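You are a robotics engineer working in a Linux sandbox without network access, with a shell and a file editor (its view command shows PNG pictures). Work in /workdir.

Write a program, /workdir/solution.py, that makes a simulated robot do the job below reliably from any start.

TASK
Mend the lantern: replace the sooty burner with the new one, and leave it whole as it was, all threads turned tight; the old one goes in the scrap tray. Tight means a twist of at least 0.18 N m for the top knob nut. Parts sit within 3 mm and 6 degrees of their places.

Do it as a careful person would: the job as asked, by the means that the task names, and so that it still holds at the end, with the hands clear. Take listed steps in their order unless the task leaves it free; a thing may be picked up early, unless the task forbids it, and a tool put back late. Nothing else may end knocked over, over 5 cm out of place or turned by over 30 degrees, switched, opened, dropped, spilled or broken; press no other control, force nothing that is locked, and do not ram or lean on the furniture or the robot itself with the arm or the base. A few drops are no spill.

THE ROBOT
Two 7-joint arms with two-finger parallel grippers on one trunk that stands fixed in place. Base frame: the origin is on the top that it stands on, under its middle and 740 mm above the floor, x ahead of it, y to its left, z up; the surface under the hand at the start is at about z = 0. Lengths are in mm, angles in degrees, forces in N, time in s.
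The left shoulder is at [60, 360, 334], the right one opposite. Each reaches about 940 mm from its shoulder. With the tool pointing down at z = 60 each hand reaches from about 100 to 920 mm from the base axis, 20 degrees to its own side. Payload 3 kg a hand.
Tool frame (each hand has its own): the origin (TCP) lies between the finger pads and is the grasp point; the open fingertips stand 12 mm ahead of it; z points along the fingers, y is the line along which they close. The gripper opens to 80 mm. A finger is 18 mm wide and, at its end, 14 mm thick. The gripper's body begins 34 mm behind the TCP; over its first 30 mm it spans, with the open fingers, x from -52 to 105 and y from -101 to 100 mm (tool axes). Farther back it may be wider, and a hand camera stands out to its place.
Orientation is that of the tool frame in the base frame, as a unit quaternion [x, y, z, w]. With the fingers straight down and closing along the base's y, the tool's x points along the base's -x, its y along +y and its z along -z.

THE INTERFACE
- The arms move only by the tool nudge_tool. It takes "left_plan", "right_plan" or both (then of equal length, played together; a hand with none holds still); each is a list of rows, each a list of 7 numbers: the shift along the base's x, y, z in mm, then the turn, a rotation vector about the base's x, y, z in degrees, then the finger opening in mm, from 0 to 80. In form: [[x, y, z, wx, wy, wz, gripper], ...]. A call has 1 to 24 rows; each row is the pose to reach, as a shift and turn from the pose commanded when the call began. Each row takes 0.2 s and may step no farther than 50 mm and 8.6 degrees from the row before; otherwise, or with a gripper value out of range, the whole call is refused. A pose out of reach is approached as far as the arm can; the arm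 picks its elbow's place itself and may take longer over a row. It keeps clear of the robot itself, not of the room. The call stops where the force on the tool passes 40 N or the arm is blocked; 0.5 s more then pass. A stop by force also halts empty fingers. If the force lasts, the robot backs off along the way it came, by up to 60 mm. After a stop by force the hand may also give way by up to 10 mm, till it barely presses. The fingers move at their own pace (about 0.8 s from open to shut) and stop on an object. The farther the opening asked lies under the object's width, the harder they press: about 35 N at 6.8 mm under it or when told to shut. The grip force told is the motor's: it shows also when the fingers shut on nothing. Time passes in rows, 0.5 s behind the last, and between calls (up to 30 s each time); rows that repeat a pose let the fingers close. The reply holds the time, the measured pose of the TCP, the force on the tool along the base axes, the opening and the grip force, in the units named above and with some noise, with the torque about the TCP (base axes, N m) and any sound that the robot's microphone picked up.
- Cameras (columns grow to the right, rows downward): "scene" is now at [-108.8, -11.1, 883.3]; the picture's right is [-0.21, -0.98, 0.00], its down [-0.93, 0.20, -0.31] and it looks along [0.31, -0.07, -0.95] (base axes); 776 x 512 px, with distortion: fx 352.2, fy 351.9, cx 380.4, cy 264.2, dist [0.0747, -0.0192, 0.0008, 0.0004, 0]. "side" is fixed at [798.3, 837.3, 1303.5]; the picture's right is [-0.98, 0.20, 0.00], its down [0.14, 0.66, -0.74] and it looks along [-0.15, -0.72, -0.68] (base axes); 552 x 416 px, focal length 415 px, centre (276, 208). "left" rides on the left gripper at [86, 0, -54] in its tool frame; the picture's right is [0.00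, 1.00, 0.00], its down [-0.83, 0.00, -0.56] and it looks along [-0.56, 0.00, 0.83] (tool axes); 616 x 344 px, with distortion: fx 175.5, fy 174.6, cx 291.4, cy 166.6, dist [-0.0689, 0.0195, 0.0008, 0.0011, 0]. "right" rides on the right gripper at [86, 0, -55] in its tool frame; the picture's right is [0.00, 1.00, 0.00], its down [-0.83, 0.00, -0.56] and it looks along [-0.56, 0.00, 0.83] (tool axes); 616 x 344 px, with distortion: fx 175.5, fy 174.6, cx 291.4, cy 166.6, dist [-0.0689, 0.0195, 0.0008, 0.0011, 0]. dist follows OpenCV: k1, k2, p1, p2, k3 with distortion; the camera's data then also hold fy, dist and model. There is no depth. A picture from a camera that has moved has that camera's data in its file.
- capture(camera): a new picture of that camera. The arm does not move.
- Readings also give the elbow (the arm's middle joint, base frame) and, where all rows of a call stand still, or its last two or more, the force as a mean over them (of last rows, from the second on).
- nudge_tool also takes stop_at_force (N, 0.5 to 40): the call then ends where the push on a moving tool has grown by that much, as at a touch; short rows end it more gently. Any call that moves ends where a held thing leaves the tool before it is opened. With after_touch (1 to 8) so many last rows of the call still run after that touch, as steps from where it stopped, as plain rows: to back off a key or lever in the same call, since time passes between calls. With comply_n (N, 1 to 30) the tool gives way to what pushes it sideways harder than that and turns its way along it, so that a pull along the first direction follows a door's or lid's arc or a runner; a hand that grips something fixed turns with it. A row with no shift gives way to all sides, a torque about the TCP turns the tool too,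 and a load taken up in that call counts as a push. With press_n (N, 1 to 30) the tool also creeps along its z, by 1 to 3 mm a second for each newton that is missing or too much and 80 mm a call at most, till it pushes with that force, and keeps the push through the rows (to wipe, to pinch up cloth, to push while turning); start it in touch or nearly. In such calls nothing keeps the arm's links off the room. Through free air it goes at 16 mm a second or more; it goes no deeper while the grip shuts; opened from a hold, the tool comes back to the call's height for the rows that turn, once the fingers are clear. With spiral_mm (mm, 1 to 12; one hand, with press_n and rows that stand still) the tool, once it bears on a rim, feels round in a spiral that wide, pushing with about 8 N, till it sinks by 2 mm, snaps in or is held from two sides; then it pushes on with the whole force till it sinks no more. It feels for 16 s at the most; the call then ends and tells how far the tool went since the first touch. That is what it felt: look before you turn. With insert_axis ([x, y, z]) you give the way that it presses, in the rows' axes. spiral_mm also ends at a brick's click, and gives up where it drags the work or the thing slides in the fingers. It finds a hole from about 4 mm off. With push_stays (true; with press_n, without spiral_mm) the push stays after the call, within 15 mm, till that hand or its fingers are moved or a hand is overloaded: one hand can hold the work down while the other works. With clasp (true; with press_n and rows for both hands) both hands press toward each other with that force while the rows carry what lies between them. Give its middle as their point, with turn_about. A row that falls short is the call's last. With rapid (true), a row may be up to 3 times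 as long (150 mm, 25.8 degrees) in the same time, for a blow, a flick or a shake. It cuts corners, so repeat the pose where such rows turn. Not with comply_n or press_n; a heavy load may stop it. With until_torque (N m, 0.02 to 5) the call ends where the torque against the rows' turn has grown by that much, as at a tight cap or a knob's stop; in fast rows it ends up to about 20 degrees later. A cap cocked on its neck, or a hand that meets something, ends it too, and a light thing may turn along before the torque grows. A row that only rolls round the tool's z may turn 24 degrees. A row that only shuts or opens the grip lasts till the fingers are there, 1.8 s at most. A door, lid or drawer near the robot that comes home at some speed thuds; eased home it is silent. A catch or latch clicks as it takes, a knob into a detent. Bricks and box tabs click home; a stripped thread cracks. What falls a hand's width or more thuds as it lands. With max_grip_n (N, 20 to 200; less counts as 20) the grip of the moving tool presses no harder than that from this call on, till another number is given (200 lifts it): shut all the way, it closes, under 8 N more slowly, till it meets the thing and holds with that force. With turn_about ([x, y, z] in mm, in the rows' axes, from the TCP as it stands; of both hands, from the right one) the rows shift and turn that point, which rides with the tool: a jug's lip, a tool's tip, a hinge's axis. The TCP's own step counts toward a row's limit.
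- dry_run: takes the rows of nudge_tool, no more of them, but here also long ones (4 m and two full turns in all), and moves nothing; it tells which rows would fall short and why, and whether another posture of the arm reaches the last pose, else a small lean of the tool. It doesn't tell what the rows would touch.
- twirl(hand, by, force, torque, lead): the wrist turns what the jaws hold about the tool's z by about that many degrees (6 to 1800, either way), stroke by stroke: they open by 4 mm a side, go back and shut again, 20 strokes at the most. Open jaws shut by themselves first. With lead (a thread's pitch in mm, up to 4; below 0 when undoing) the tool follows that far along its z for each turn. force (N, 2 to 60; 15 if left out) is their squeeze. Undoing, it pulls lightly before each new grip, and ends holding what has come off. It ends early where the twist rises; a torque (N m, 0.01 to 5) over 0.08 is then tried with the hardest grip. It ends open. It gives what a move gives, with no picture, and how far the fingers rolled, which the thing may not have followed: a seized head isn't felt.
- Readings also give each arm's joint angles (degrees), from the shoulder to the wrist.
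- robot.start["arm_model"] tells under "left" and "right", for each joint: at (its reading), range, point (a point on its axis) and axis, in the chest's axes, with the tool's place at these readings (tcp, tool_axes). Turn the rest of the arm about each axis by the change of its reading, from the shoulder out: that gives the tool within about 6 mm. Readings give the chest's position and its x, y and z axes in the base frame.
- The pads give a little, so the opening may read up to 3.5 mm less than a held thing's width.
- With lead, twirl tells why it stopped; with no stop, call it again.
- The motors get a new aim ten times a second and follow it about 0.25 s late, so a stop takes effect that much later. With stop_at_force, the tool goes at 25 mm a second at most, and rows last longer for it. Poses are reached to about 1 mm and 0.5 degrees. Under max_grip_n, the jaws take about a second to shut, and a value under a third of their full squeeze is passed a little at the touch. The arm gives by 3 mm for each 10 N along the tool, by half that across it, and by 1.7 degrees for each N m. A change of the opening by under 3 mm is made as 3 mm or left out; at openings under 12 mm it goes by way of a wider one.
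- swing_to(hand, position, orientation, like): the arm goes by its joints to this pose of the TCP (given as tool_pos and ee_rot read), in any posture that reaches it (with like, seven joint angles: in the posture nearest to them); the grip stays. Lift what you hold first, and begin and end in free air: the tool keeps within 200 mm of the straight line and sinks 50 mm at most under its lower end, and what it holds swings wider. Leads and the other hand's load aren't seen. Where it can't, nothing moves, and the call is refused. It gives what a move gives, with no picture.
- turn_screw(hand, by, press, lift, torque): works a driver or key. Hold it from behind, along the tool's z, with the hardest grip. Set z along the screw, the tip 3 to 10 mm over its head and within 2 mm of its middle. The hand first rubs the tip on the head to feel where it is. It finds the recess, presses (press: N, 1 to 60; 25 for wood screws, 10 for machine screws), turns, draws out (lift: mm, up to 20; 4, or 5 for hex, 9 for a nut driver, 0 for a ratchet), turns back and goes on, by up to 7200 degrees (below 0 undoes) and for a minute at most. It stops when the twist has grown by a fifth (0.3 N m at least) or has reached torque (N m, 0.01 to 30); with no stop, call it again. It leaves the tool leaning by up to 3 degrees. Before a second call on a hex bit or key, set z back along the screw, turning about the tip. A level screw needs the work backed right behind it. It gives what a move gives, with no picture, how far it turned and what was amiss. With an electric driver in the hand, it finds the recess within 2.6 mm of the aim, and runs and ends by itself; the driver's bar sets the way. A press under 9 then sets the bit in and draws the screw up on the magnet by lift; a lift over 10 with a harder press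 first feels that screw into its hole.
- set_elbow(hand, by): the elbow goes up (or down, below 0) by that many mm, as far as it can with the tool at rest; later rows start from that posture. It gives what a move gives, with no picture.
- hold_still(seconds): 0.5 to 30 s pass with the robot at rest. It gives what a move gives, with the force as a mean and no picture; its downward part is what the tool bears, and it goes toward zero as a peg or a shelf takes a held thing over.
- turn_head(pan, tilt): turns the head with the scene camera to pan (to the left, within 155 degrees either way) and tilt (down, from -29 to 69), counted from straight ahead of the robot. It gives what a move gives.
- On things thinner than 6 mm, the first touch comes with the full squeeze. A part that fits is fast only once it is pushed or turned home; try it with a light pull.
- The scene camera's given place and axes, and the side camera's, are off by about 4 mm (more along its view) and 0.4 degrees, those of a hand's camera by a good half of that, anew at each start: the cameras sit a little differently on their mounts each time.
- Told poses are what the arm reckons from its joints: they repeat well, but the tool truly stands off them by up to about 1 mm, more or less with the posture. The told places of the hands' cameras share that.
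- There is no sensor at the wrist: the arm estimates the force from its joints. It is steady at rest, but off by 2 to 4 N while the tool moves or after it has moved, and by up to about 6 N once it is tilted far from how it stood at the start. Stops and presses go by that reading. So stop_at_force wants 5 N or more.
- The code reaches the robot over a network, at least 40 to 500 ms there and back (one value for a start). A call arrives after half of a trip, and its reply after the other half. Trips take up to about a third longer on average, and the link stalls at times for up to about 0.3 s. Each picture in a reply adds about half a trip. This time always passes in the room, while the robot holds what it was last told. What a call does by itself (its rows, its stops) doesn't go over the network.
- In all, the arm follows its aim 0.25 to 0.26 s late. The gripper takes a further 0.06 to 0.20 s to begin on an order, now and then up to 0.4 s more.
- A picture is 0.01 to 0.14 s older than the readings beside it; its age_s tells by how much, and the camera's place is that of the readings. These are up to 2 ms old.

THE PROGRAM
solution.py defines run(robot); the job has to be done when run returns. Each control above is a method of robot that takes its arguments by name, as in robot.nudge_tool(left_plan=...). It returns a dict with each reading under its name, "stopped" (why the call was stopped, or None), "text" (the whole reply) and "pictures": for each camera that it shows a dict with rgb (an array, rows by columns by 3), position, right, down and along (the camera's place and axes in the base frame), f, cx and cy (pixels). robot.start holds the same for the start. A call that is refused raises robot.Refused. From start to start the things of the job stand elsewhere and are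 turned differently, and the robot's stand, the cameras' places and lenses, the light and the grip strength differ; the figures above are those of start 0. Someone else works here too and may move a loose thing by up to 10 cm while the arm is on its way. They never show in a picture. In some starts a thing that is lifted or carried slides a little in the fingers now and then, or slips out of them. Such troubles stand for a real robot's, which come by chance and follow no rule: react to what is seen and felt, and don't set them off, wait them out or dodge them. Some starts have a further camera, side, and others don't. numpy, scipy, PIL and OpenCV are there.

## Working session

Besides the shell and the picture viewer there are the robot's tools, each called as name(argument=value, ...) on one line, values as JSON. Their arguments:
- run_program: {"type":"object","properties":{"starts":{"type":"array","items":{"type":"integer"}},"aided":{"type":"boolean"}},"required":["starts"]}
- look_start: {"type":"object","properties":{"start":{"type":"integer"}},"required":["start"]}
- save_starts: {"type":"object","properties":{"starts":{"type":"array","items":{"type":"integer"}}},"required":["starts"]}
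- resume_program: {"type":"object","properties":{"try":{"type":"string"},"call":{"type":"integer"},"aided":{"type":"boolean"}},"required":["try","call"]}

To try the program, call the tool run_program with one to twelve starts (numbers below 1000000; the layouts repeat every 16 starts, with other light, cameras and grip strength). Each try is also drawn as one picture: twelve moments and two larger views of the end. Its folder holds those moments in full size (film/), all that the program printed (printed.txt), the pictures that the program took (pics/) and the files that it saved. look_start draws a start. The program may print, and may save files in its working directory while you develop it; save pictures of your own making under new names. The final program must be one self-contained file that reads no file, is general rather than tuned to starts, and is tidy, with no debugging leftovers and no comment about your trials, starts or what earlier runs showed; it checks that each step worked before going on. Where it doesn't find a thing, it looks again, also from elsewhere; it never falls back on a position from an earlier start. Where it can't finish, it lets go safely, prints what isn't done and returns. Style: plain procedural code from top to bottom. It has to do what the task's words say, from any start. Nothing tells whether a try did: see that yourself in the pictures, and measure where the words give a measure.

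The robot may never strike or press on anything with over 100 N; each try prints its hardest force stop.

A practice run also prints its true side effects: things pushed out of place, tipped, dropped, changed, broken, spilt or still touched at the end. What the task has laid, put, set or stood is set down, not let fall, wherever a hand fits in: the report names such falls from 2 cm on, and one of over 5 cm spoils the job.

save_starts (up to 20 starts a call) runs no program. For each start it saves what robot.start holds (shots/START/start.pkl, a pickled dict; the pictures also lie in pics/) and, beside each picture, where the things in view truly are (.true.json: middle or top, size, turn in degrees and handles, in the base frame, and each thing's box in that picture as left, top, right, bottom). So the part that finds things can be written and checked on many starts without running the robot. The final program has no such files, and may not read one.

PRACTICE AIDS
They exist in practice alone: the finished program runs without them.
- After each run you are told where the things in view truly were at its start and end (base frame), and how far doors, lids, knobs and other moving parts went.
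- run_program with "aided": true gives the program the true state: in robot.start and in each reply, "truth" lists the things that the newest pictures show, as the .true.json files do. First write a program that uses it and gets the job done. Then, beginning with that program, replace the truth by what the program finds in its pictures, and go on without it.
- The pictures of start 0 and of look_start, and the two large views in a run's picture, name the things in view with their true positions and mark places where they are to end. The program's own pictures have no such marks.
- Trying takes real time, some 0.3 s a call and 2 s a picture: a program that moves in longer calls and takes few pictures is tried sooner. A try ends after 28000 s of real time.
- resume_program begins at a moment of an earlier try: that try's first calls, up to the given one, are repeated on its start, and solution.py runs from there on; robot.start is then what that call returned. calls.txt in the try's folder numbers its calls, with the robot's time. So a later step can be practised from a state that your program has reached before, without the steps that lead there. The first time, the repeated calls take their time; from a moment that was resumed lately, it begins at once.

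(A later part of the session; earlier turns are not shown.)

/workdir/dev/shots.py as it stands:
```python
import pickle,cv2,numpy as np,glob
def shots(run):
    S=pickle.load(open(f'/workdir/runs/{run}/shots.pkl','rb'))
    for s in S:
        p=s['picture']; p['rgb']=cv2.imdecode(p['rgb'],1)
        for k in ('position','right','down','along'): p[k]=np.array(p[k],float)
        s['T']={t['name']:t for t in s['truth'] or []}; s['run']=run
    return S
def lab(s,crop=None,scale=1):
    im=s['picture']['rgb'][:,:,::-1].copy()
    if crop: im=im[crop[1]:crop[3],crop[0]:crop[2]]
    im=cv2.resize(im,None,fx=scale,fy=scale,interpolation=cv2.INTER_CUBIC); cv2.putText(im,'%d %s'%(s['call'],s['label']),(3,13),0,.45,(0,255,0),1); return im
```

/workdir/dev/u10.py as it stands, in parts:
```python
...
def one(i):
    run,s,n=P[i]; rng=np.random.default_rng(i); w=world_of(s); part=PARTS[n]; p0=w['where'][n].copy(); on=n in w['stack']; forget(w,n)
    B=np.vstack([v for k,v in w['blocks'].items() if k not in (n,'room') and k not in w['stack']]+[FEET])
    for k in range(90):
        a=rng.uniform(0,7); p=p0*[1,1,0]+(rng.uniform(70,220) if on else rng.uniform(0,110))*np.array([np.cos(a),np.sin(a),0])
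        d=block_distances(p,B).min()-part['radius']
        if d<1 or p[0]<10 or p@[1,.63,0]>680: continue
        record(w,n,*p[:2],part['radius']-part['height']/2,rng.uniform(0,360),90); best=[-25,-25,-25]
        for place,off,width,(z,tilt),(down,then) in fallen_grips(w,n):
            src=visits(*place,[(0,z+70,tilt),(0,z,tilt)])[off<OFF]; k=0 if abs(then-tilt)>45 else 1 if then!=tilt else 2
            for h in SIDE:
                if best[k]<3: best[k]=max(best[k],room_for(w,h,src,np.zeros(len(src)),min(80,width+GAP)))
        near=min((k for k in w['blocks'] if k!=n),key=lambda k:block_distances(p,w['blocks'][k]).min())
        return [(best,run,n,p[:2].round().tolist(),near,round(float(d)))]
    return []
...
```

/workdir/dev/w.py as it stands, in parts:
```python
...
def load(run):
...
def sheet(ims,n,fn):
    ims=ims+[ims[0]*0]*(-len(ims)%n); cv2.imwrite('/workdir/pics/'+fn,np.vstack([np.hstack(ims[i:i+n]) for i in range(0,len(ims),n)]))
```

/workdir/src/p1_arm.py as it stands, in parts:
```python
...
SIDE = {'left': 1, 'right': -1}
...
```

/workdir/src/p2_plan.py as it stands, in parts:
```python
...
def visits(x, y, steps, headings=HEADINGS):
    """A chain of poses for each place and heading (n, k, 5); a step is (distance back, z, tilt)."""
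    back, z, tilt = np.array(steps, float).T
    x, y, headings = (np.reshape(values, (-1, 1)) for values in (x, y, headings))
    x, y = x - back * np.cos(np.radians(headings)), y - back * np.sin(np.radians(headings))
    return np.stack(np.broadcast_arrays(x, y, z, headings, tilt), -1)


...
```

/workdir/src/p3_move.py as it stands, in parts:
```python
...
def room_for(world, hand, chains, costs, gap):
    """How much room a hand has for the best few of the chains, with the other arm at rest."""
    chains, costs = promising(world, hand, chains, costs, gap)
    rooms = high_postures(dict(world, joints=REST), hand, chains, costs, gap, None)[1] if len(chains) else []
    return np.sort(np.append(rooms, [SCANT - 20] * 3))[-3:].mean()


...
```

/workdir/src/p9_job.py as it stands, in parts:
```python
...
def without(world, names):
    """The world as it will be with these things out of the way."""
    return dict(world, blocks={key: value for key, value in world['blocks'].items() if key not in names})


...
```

```bash
cd /workdir/dev && python3 - <<'E'
s=open('u10.py').read()
s=s.replace("best=[-25,-25,-25]","best=[-25]*6").replace("        near=min(","""        z=max(17,part['radius'])
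        for k,gap,zz,ww in ((3,min(80,2*part['radius']+20),z,w),(4,min(80,2*part['radius']+14),z+3,without(w,['stand'])),(5,10,z+12,without(w,['stand']))):
            for tilt in (-25,-10,10,25,40,55):
                for h in SIDE:
                    if max(best)<0: best[k]=max(best[k],room_for(ww,h,visits(*p[:2],[(0,zz+70,tilt),(0,max(zz,20*(tilt>45)),tilt)]),0,gap))
        near=min(""")
open('u11.py','w').write(s+"\nprint([(x[1][-3:],)+x[2:] for x in R if max(x[0])<-12])")
E
OMP_NUM_THREADS=1 timeout 280 python3 u11.py 13 28
```

```text
229 infeasible [0.5  0.42 0.25 0.16 0.12 0.05] <0 [0.6  0.54 0.35 0.21 0.18 0.12]
[(('lantern', 15), 5), (('lantern', 0), 3), (('leaflet', 15), 2), (('shield', 0), 1), (('stand', 0), 1)]
[('102', 'mantle', [137.0, -132.0], 'lantern', 17), ('102', 'sooty burner', [165.0, -215.0], 'shield', 8), ('108', 'chimney', [49.0, -222.0], 'lantern', 16), ('110', 'globe', [49.0, -227.0], 'lantern', 7), ('112', 'chimney', [46.0, -105.0], 'lantern', 16), ('112', 'mantle', [189.0, -250.0], 'leaflet', 21), ('208', 'mantle', [100.0, -117.0], 'lantern', 4), ('208', 'sooty burner', [179.0, -237.0], 'lantern', 23), ('320', 'mantle', [149.0, -247.0], 'lantern', 9), ('320', 'sooty burner', [191.0, -213.0], 'leaflet', 22), ('321', 'burner', [157.0, -354.0], 'stand', 3), ('323', 'mantle', [27.0, -105.0], 'lantern', 24)]
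```

```bash
cd /workdir/dev && cat > u1.py <<'E'
from w import *
ims=[]
for run,k in (('036_start208',2),('036_start331',2)):
    S=load(run)
    for s in [s for s in S if s['camera']!='scene'][-k:]:
        print(run,s['label'],s['call'],s['camera'])
        ims.append(cv2.resize(s['picture']['rgb'][:,:,::-1],None,fx=1.3,fy=1.3,interpolation=cv2.INTER_CUBIC))
sheet(ims,2,'u1.png')
E
python3 u1.py
```

```text
036_start208 inspect shade 538 left
036_start208 inspect shade 541 left
036_start331 inspect globe 276 right
036_start331 inspect globe 280 right
```

View /workdir/pics/u1.png

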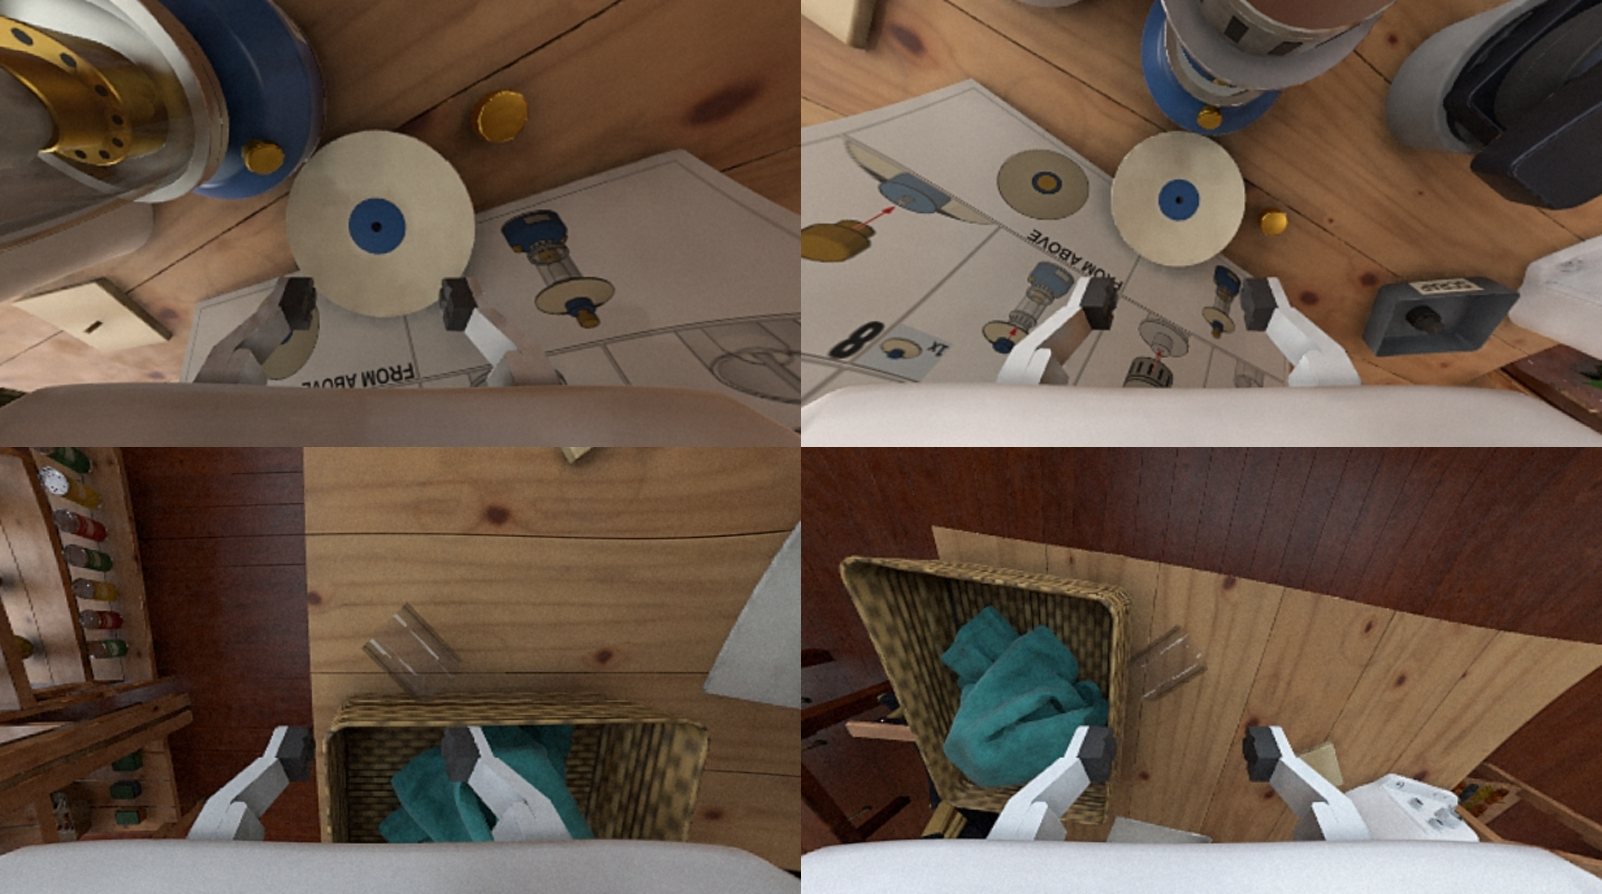

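```bash
cd /workdir && wc -l src/* && cat src/p9_job.py
```

```text
      0 src/__pycache__
     53 src/p0_head.py
    191 src/p1_arm.py
    117 src/p2_plan.py
    232 src/p3_move.py
     68 src/p4_know.py
     99 src/p6_see.py
    215 src/p7_match.py
    287 src/p8_find.py
    689 src/p9_job.py
   1951 totalwc: src/__pycache__: Is a directory
```

```bash
cd /workdir && cat src/p0_head.py src/p1_arm.py src/p2_plan.py
```

```text
"""Mend the lantern: take it apart, change the burner, put it together and tighten the nut.

Lengths are in mm, angles in degrees.  A pose is (x, y, z, heading, tilt): the fingers point
toward the heading, raised from straight down by the tilt, with the hand camera on top.
"""
from contextlib import suppress
from functools import partial

import cv2
import numpy as np
from scipy.sparse.csgraph import dijkstra
from scipy.spatial.transform import Rotation


class Trouble(Exception):
    """The job cannot go on."""


class Missed(Exception):
    """A step did not work, or a thing was not where it had been: the step has to be planned anew."""


class Dropped(Missed):
    """A part has left the fingers."""


class Blocked(Missed):
    """The working arm has no clear way."""


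# The parts on the lantern's rod, from the top down.  seat: height of the foot on the lantern;
# grip: height of the TCP over the foot; back: how far the TCP stays short of the axis, so that the
# rod clears the hand camera; aside: how far short of the rod the camera sees it past the held part;
# width: what the fingers close on; squeeze: their force in N.
PART_KEYS = ('seat', 'height', 'radius', 'grip', 'back', 'aside', 'tilt', 'width', 'squeeze')
PARTS = {name: dict(zip(PART_KEYS, values)) for name, values in {
    'nut': (190, 21, 15, 18, 0, 0, 0, 28.2, 60),
    'shade': (160, 30, 62, 32.5, 0, 96, 30, 39.1, 30),
    'chimney': (149, 23, 25, 20, 0, 50, 30, 49, 25),
    'shield': (145, 17, 33, 20.5, 0, 57, 30, 22, 30),
    'globe': (75, 70, 29, 63, 0, 82, 50, 57.4, 20),
    'mantle': (99, 36, 14, 27, 0, 55, 50, 26, 20),
    'sooty burner': (75, 24, 17, 28.5, 3, 46, 61, 20.1, 30),
    'burner': (75, 24, 17, 28.5, 3, 82, 61, 20.1, 30)}.items()}
COVERS = ['shade', 'chimney', 'shield', 'globe', 'mantle']
WHOLE = ['burner'] + COVERS[::-1] + ['nut']
ROD_TOP, LEDGE = 198, 188  # the rod's tip, and the foot of its thread
PITCH, THREAD_LENGTH, THREAD_TURN = 1, 6, 2160
TRAY_FLOOR, STAND_TOP = 4, 9
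NUT_GRIP = PARTS['nut']['seat'] + PARTS['nut']['grip']
TIGHT = 0.18
GIVE = 0.3  # how far the arm gives along the tool, in mm for each newton

# ---------------------------------------------------------------- the arms

SIDE = {'left': 1, 'right': -1}
OTHER = {'left': 'right', 'right': 'left'}
LOWEST = np.array([-164, -99, -164, 6, -164, -33, -209.])
HIGHEST = np.array([164, 99, 164, 174, 164, 179, 119.])
# The joints and the TCP of the upright right arm, from its shoulder.
POINTS = np.array([[0, 0, 0], [0, 0, 0], [0, 0, 316], [82.5, 0, 316], [0, 0, 700], [0, 0, 700],
                   [-88, 0, 807], [-88, 0, 907.]])
# Its shape as capsules: link, the two ends, radius.  Link 8 is the hand, counted from the TCP.
CAPSULES = [
    (0, (0, 0, -290), (0, 0, -200), 62), (0, (-90, 0, -285), (-45, 0, -285), 62),
    (1, (0, 0, -170), (0, -20, -90), 60), (1, (0, -40, -50), (0, -75, 0), 58),
    (2, (0, 75, 0), (0, -20, 0), 58), (2, (0, 45, 45), (0, 20, 90), 58), (2, (0, 10, 140), (0, 0, 190), 58),
    (3, (10, 10, 250), (82, 60, 316), 55), (4, (82, 0, 316), (82, -60, 316), 53),
    (4, (45, -35, 350), (10, -10, 385), 55), (5, (0, 0, 440), (0, 10, 490), 57),
    (5, (0, 55, 530), (0, 92, 655), 38), (5, (0, 82, 700), (0, 40, 700), 50),
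    (6, (0, -5, 700), (-45, 0, 695), 47), (6, (-88, 0, 665), (-88, 0, 735), 46),
    (7, (-88, 0, 775), (-88, 0, 775), 46), (8, (0, -75, -124), (0, 75, -124), 22),
    (8, (0, -72, -72), (0, 72, -72), 32), (8, (0, -82, -52), (0, 82, -52), 20),
    (8, (-38, -40, -58), (-38, 40, -58), 17), (8, (45, 0, -88), (45, 0, -88), 14),
    (8, (89, 0, -66), (89, 0, -66), 23)]
FINGER = np.array([[0, 7, 2, 11], [0, 13, -14, 12], [0, 20, -28, 13.]])
SWIVELS = np.array([1, 18, -18, 36, -36, 54, -54, 72, -72, 90, -90.])
# Resting postures that keep the shoulder housings and the forearms away from the work.
REST = {'left': np.array([-80, -4, 98, 42, 0, 40, -20.]), 'right': np.array([-112, 12, 107, 48, 0, 42, -20.])}


def capsule_balls(a, b, radius):
    a, b = np.array(a, float), np.array(b, float)
    count = 1 + int(np.ceil(np.linalg.norm(b - a) / (1.2 * radius)))
    return np.column_stack([np.linspace(a, b, count), np.full(count, radius)])


BALL_LINK = np.concatenate([[c[0]] * len(capsule_balls(*c[1:])) for c in CAPSULES])
BALLS = np.vstack([capsule_balls(*c[1:]) for c in CAPSULES])
# The head's mast with its foot and bracket, and the space behind it, which the arms stay out of.
MAST = np.vstack([capsule_balls((-5, 0, 100), (-145, 0, 850), 22), capsule_balls((0, 0, 0), (0, 0, 45), 52),
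                  capsule_balls((-90, 0, 90), (58, 0, 90), 27), capsule_balls((-150, 0, 100), (-290, 0, 850), 60)])
COLUMNS = np.vstack([capsule_balls((60, y, 50), (60, y, 334), 75) for y in (360, -360)])


def wrapped(angle):
    return (np.asarray(angle) + 180) % 360 - 180


def tool_axes(pose):
    """The tool's x, y and z axes as the columns of a matrix."""
    heading, tilt = np.radians(pose[..., 3]), np.radians(pose[..., 4])
    ch, sh, ct, st = np.cos(heading), np.sin(heading), np.cos(tilt), np.sin(tilt)
    return np.stack([np.stack([ch * ct, sh, ch * st], -1), np.stack([sh * ct, -ch, sh * st], -1),
                     np.stack([st, 0 * st, -ct], -1)], -2)


def link_frames(hand, q):
    """For n postures: the axes (n, 9, 3, 3) and origins (n, 9, 3) of the base, the links and the TCP."""
    axes = np.tile(np.eye(3), (len(q), 9, 1, 1))
    origins = np.tile([60., 360 * SIDE[hand], 334], (len(q), 9, 1))
    for i in range(8):
        axes[:, i + 1] = axes[:, i]
        origins[:, i + 1] = origins[:, i] + axes[:, i] @ (POINTS[i] - POINTS[max(i - 1, 0)])
        if i < 7:
            angle = np.radians(q[:, i:i + 1]) * (1 if i % 2 else -SIDE[hand])
            a, b = (2, 0) if i % 2 else (0, 1)
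            axes[:, i + 1, :, a] = np.cos(angle) * axes[:, i, :, a] + np.sin(angle) * axes[:, i, :, b]
            axes[:, i + 1, :, b] = np.cos(angle) * axes[:, i, :, b] - np.sin(angle) * axes[:, i, :, a]
    return axes, origins


def arm_balls(hand, q, gap=80):
    """Balls that cover the arm: centres (n, b, 3), radii and links."""
    axes, origins = link_frames(hand, q)
    finger = FINGER + [0, gap / 2, 0, 0]
    balls = np.vstack([BALLS, finger, finger * [1, -1, 1, 1]])
    link = np.concatenate([BALL_LINK, [8] * 6])
    local = (balls[:, :3] - np.vstack([POINTS[:1], POINTS[:7], POINTS[:1]])[link]) * [1, -SIDE[hand], 1]
    centres = [origins[:, k, None] + local[link == k] @ axes[:, k].transpose(0, 2, 1) for k in range(9)]
    return np.concatenate(centres, 1), balls[:, 3], link


def track(hand, q, poses, rounds=2):
    """Move the postures to the poses by the least joint motion, as the arm does.

    Also gives a slack that is small where the arm falls short or comes near a singular posture.
    """
    goal = tool_axes(poses)
    for _ in range(rounds):
        axes, origins = link_frames(hand, q)
        spin = np.stack([axes[:, i + 1, :, 1] if i % 2 else -SIDE[hand] * axes[:, i + 1, :, 2] for i in range(7)], 1)
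        jacobian = np.concatenate([np.cross(spin, origins[:, 8:] - origins[:, 1:8]), 300 * spin], 2)
        error = np.hstack([poses[:, :3] - origins[:, 8], 150 * np.cross(axes[:, 8], goal, axis=1).sum(2)])
        square = jacobian.transpose(0, 2, 1) @ jacobian + 30 * np.eye(6)
        step = np.degrees(jacobian @ np.linalg.solve(square, error[..., None]))[..., 0]
        q = q + step * np.minimum(1, 20 / (np.abs(step).max(1, keepdims=True) + 1e-9))
    return q, np.minimum(60 - 20 * np.abs(error).max(1), np.sqrt(np.linalg.eigvalsh(square)[:, 0]) / 2 - 24)


def postures(hand, poses):
    """For each pose a posture for each swivel of the elbow, in one stack (poses x swivels, 7)."""
    poses = np.repeat(poses, len(SWIVELS), 0)
    goal, signs = tool_axes(poses), np.array([-SIDE[hand], 1, -SIDE[hand]])
    wrist = poses[:, :3] - 207 * goal[:, :, 2] - [60, 360 * SIDE[hand], 334]
    way = wrist / np.linalg.norm(wrist, axis=1, keepdims=True)
    span = np.clip(np.linalg.norm(wrist, axis=1) - 50, 230, 690)
    bend = np.degrees(np.arccos((span ** 2 - 326.6 ** 2 - 392.8 ** 2) / (2 * 326.6 * 392.8)))
    slope = np.degrees(np.arccos((span ** 2 + 326.6 ** 2 - 392.8 ** 2) / (2 * 326.6 * span)))
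    upper = np.column_stack([np.arctan2(way[:, 1], way[:, 0]), np.radians(75.4 - slope) - np.arcsin(way[:, 2])])
    swivel = Rotation.from_rotvec(way * np.resize(SWIVELS, len(poses))[:, None], degrees=True)
    shoulder = (swivel * Rotation.from_euler('ZY', upper)).as_euler('ZYZ', degrees=True) * signs
    mirrored = wrapped(shoulder * [1, -1, 1] + [180, 0, 180])
    nearer = np.abs(mirrored).sum(1, keepdims=True) < np.abs(shoulder).sum(1, keepdims=True)
    q = np.column_stack([np.where(nearer, mirrored, shoulder), bend + 26.8, np.zeros((len(poses), 3))])
    remaining = link_frames(hand, q)[0][:, 4].transpose(0, 2, 1) @ goal
    q[:, 4:] = Rotation.from_matrix(remaining).as_euler('ZYZ', degrees=True) * signs
    middle = (LOWEST + HIGHEST) / 2
    return wrapped(track(hand, q, poses, 12)[0] - middle) + middle


def distances(a, b):
    """Between all points of a (..., i, 3) and of b (..., j, 3)."""
    square = (a ** 2).sum(-1)[..., None] + (b ** 2).sum(-1)[..., None, :] - 2 * a @ np.swapaxes(b, -1, -2)
    return np.sqrt(np.maximum(square, 0))


def corner_distance(a, b):
    """From the quadrant in which a and b are both below zero; negative inside."""
    return np.sqrt(np.maximum(a, 0) ** 2 + np.maximum(b, 0) ** 2) + np.minimum(np.maximum(a, b), 0)


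def block_distances(points, blocks):
    """From points to upright blocks with round corners: x, y, turn, half length, half width, radius, top."""
    x, y, turn, length, width, radius, top = np.asarray(blocks, np.float32).reshape(-1, 7).T
    points = points.astype(np.float32)
    dx, dy, c, s = points[..., :1] - x, points[..., 1:2] - y, np.cos(np.radians(turn)), np.sin(np.radians(turn))
    beside = corner_distance(np.abs(dx * c + dy * s) - length, np.abs(dy * c - dx * s) - width) - radius
    return corner_distance(beside, points[..., 2:] - top)


def slack(world, hand, q, gap=80, load=None):
    """How much room each posture has beyond the safety margins.

    load is the radius of a held part and how far it hangs under the TCP.
    """
    centres, radii, link = arm_balls(hand, q, gap)
    outer, inner, in_hand = link >= 3, link <= 2, link == 8
    tcp = link_frames(hand, q)[1][:, 8]
    other, other_radii, _ = arm_balls(OTHER[hand], world['joints'][OTHER[hand]][None])
    fixed = np.vstack([np.column_stack([other[0], other_radii + 24]), MAST + [0, 0, 0, 18]]).astype(np.float32)
    room = [(distances(centres[:, outer].astype(np.float32), fixed[:, :3]) - fixed[:, 3]).min(2) - radii[outer],
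            (distances(centres[:, link >= 6], centres[:, inner]) - radii[inner]).min(2) - radii[link >= 6] - 24,
            np.minimum(q - LOWEST, HIGHEST - q) - 5]
    blocks = np.vstack(list(world['blocks'].values()))
    handled = np.hypot(tcp[:, :1] - blocks[:, 0], tcp[:, 1:2] - blocks[:, 1]) < 12
    apart = block_distances(centres[:, outer], blocks) - (radii + np.where(in_hand, 5, 14))[outer, None]
    room.append(np.where(handled[:, None] & in_hand[outer, None], 99, apart).min(2))
    arm = outer & ~in_hand
    room.append(centres[:, arm, 2] - radii[arm] - 14)
    room += [780 - np.abs(centres[:, outer, 1]) - radii[outer], centres[:, outer, 0] - radii[outer] + 330]
    if load:
        grown = blocks + [0, 0, 0, 0, 0, load[0], 0]
        room.append(np.where(handled, 99, block_distances(tcp - [0, 0, load[1]], grown) - 5))
        room.append(distances(tcp - [0, 0, load[1] / 2], fixed[:, :3]) - fixed[:, 3] - load[0] + 8)
    return np.hstack(room).min(1)


def between(a, b, mm=45, degrees=7.5):
    """The poses from a (left out) to b in even steps; a and b may be stacks of poses."""
    change = np.abs(b - a)
    steps = max(np.linalg.norm(change[..., :3], axis=-1).max() / mm,
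                np.linalg.norm(change[..., 3:], axis=-1).max() / degrees, 1)
    return np.linspace(a, b, int(np.ceil(steps)) + 1)[1:]


def follow(world, hand, q, paths, gap=80, load=None):
    """Play n paths (n, k, 5) from the postures q: the last postures and the least slack on the way."""
    q, least = q.copy(), np.full(len(q), 99.)
    for k in range(1, paths.shape[1]):
        alive = np.flatnonzero(least > -12)
        if len(alive) == 0 or np.allclose(paths[alive, k - 1], paths[alive, k]):
            continue
        for poses in between(paths[alive, k - 1], paths[alive, k], 45, 12):
            keep = least[alive] > -12
            now = alive[keep]
            if len(now):
                moved, ease = track(hand, q[now], poses[keep], 3)
                smooth = 2 * (32 - np.abs(moved - q[now]).max(1))
                least[now] = np.minimum.reduce([least[now], ease, smooth, slack(world, hand, moved, gap, load)])
                q[now] = moved
    return q, least


# ---------------------------------------------------------------- planning

AMPLE, SCANT = 6, -5
LOW_HEIGHT, TRAVEL_HEIGHT, SWING_HEIGHT = 125, 245, 330
HEADINGS = np.arange(-180, 180, 5.)


def at_height(poses, z):
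    poses = np.array(poses, float)
    poses[..., 2] = z
    return poses


def visits(x, y, steps, headings=HEADINGS):
    """A chain of poses for each place and heading (n, k, 5); a step is (distance back, z, tilt)."""
    back, z, tilt = np.array(steps, float).T
    x, y, headings = (np.reshape(values, (-1, 1)) for values in (x, y, headings))
    x, y = x - back * np.cos(np.radians(headings)), y - back * np.sin(np.radians(headings))
    return np.stack(np.broadcast_arrays(x, y, z, headings, tilt), -1)


def promising(world, hand, chains, costs, gap):
    """The chains, with their costs, that leave room for the hand and the wrist at their lowest pose."""
    poses = chains[:, chains[0, :, 2].argmin()] if len(chains) else np.zeros((0, 5))
    axes, finger = tool_axes(poses), FINGER + [0, gap / 2, 0, 0]
    balls = np.vstack([BALLS[BALL_LINK == 8], finger, finger * [1, -1, 1, 1], [[0, 0, -132, 55], [0, 0, -200, 55]]])
    centres = poses[:, None, :3] + balls[:, :3] @ axes.transpose(0, 2, 1)
    blocks = np.vstack(list(world['blocks'].values()))
    handled = np.hypot(poses[:, :1] - blocks[:, 0], poses[:, 1:2] - blocks[:, 1]) < 12
    apart = np.where(handled[:, None], 99, block_distances(centres, blocks)).min(2)
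    body = np.vstack([MAST + [0, 0, 0, 13], COLUMNS])
    room = (np.minimum(apart, (distances(centres, body[:, :3]) - body[:, 3]).min(2)) - balls[:, 3] - 5).min(1)
    reach = np.linalg.norm(centres[:, -1] - [60, 360 * SIDE[hand], 334], axis=1)
    keep = (room > SCANT) & (reach > 170) & (reach < 790)
    return chains[keep], (costs + np.maximum(2 * AMPLE - room, 0) / 2 + np.maximum(300 - reach, 0) / 40)[keep]


def straight_ways(world, hand, chains, costs, gap, load):
    """Ways up, across and through a chain that keep the arm's posture: (score, slack, path), best first."""
    start, q, found = world['pose'][hand], world['joints'][hand][None], []
    chains = chains.copy()
    turns = wrapped(chains[:, 0, 3] - start[3])
    chains[..., 3] += (start[3] + turns - chains[:, 0, 3])[:, None]
    costs = costs + np.abs(turns) / 40
    for level, extra in ((max(TRAVEL_HEIGHT, 215 + (load[1] if load else 0)), 0), (380, 2)):
        up = at_height(start, max(level, start[2]))
        risen = q
        for pose in between(start, up):
            risen = track(hand, risen, pose[None], 3)[0]
        if extra and slack(world, hand, risen, gap, load)[0] < 0:
            break
        for batch in np.split(np.argsort(costs)[:1400], [12, 90, 300, 700]):
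            if len(batch) == 0 or (found and found[0][0] >= 1.5 * AMPLE - costs[batch[0]] - extra):
                break
            above = at_height(chains[batch, :1], np.maximum(level, chains[batch, :1, 2]))
            paths = np.concatenate([np.broadcast_to(up, above.shape), above, chains[batch]], 1)
            least = follow(world, hand, np.tile(risen, (len(batch), 1)), paths, gap, load)[1]
            found += [(min(room, 2 * AMPLE) - cost - extra, room, path)
                      for room, cost, path in zip(least, costs[batch], paths) if room > SCANT]
            found.sort(key=lambda way: -way[0])
    return found


def swing_slack(world, hand, q, gap, load):
    """The slack of postures that a swing passes, where the TCP has to stay high."""
    heights = link_frames(hand, np.vstack([world['joints'][hand], q]))[1][:, 8, 2]
    return np.minimum(slack(world, hand, q, gap, load), (heights[1:] - min(270, heights[0] - 25)) / 2)


def shun(world, hand, q):
    """The price of postures near those at which the robot has refused to go on."""
    return 10 * (distances(q, np.reshape(world['refused'][hand], (-1, 7))) < 30).sum(1)


def joint_way(world, hand, goals, prices, gap, load):
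    """The postures on the cheapest clear way in joint space to one of the goals; none if there is no way."""
    dice, ends = world['dice'], np.vstack([world['joints'][hand], goals, REST[hand]])
    vias = ends[0] + (ends[dice.integers(len(ends), size=900)] - ends[0]) * dice.uniform(size=(900, 1))
    vias += dice.normal(0, [32, 28, 32, 28, 20, 20, 20], vias.shape)
    nodes = np.vstack([ends, vias[swing_slack(world, hand, vias, gap, load) > 4 * AMPLE][:120]])
    weights, checked = distances(nodes, nodes) / 70 + 1, set()
    for _ in range(500):
        totals, before = dijkstra(weights, indices=0, return_predecessors=True)
        way = [1 + np.argmin(totals[1:1 + len(goals)] + prices)]
        while way[0] > 0:
            way.insert(0, before[way[0]])
        if way[0] < 0:
            break
        if checked >= set(zip(way, way[1:])):
            return nodes[way[1:]]
        for i, j in set(zip(way, way[1:])) - checked:
            q = np.linspace(nodes[i], nodes[j], 2 + int(np.abs(nodes[j] - nodes[i]).max() / 6))[1:]
            rooms = swing_slack(world, hand, q, gap, load)
            enough = min(2 * AMPLE, rooms[-1], slack(world, hand, nodes[i][None], gap, load)[0])
            if rooms.min() < min(0, enough - 2):
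                weights[i, j] = np.inf
            elif len(checked) < 200:
                weights[i, j] += max(enough - rooms.min(), 0) + shun(world, hand, q[len(q) // 2:]).max()
            checked.add((i, j))
    return []


def high_postures(world, hand, chains, costs, gap, load, tries=120):
    """Postures above the chains from which they can be played: postures, slack and chain numbers, best first."""
    numbers = np.argsort(costs + world['dice'].uniform(0, 2, len(costs)))[:tries]
    bottom = chains[0, :, 2].argmin()
    q = postures(hand, chains[numbers, bottom])
    numbers = np.repeat(numbers, len(SWIVELS))
    least = np.minimum(slack(world, hand, q, gap, load), track(hand, q, chains[numbers, bottom], 1)[1])
    keep = np.argsort(costs[numbers] - np.minimum(least, 3 * AMPLE))[:150]
    back = chains[numbers[keep], bottom::-1]
    back = np.concatenate([back, at_height(back[:, -1:], np.maximum(back[:, -1:, 2], SWING_HEIGHT))], 1)
    q, room = follow(world, hand, q[keep], back, gap, load)
    least, numbers = np.minimum(least[keep], room).clip(max=3 * AMPLE) - shun(world, hand, q), numbers[keep]
    best = np.argsort(costs[numbers] - least)[:40]
    best = best[least[best] > SCANT]
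    return q[best], least[best], numbers[best]
```

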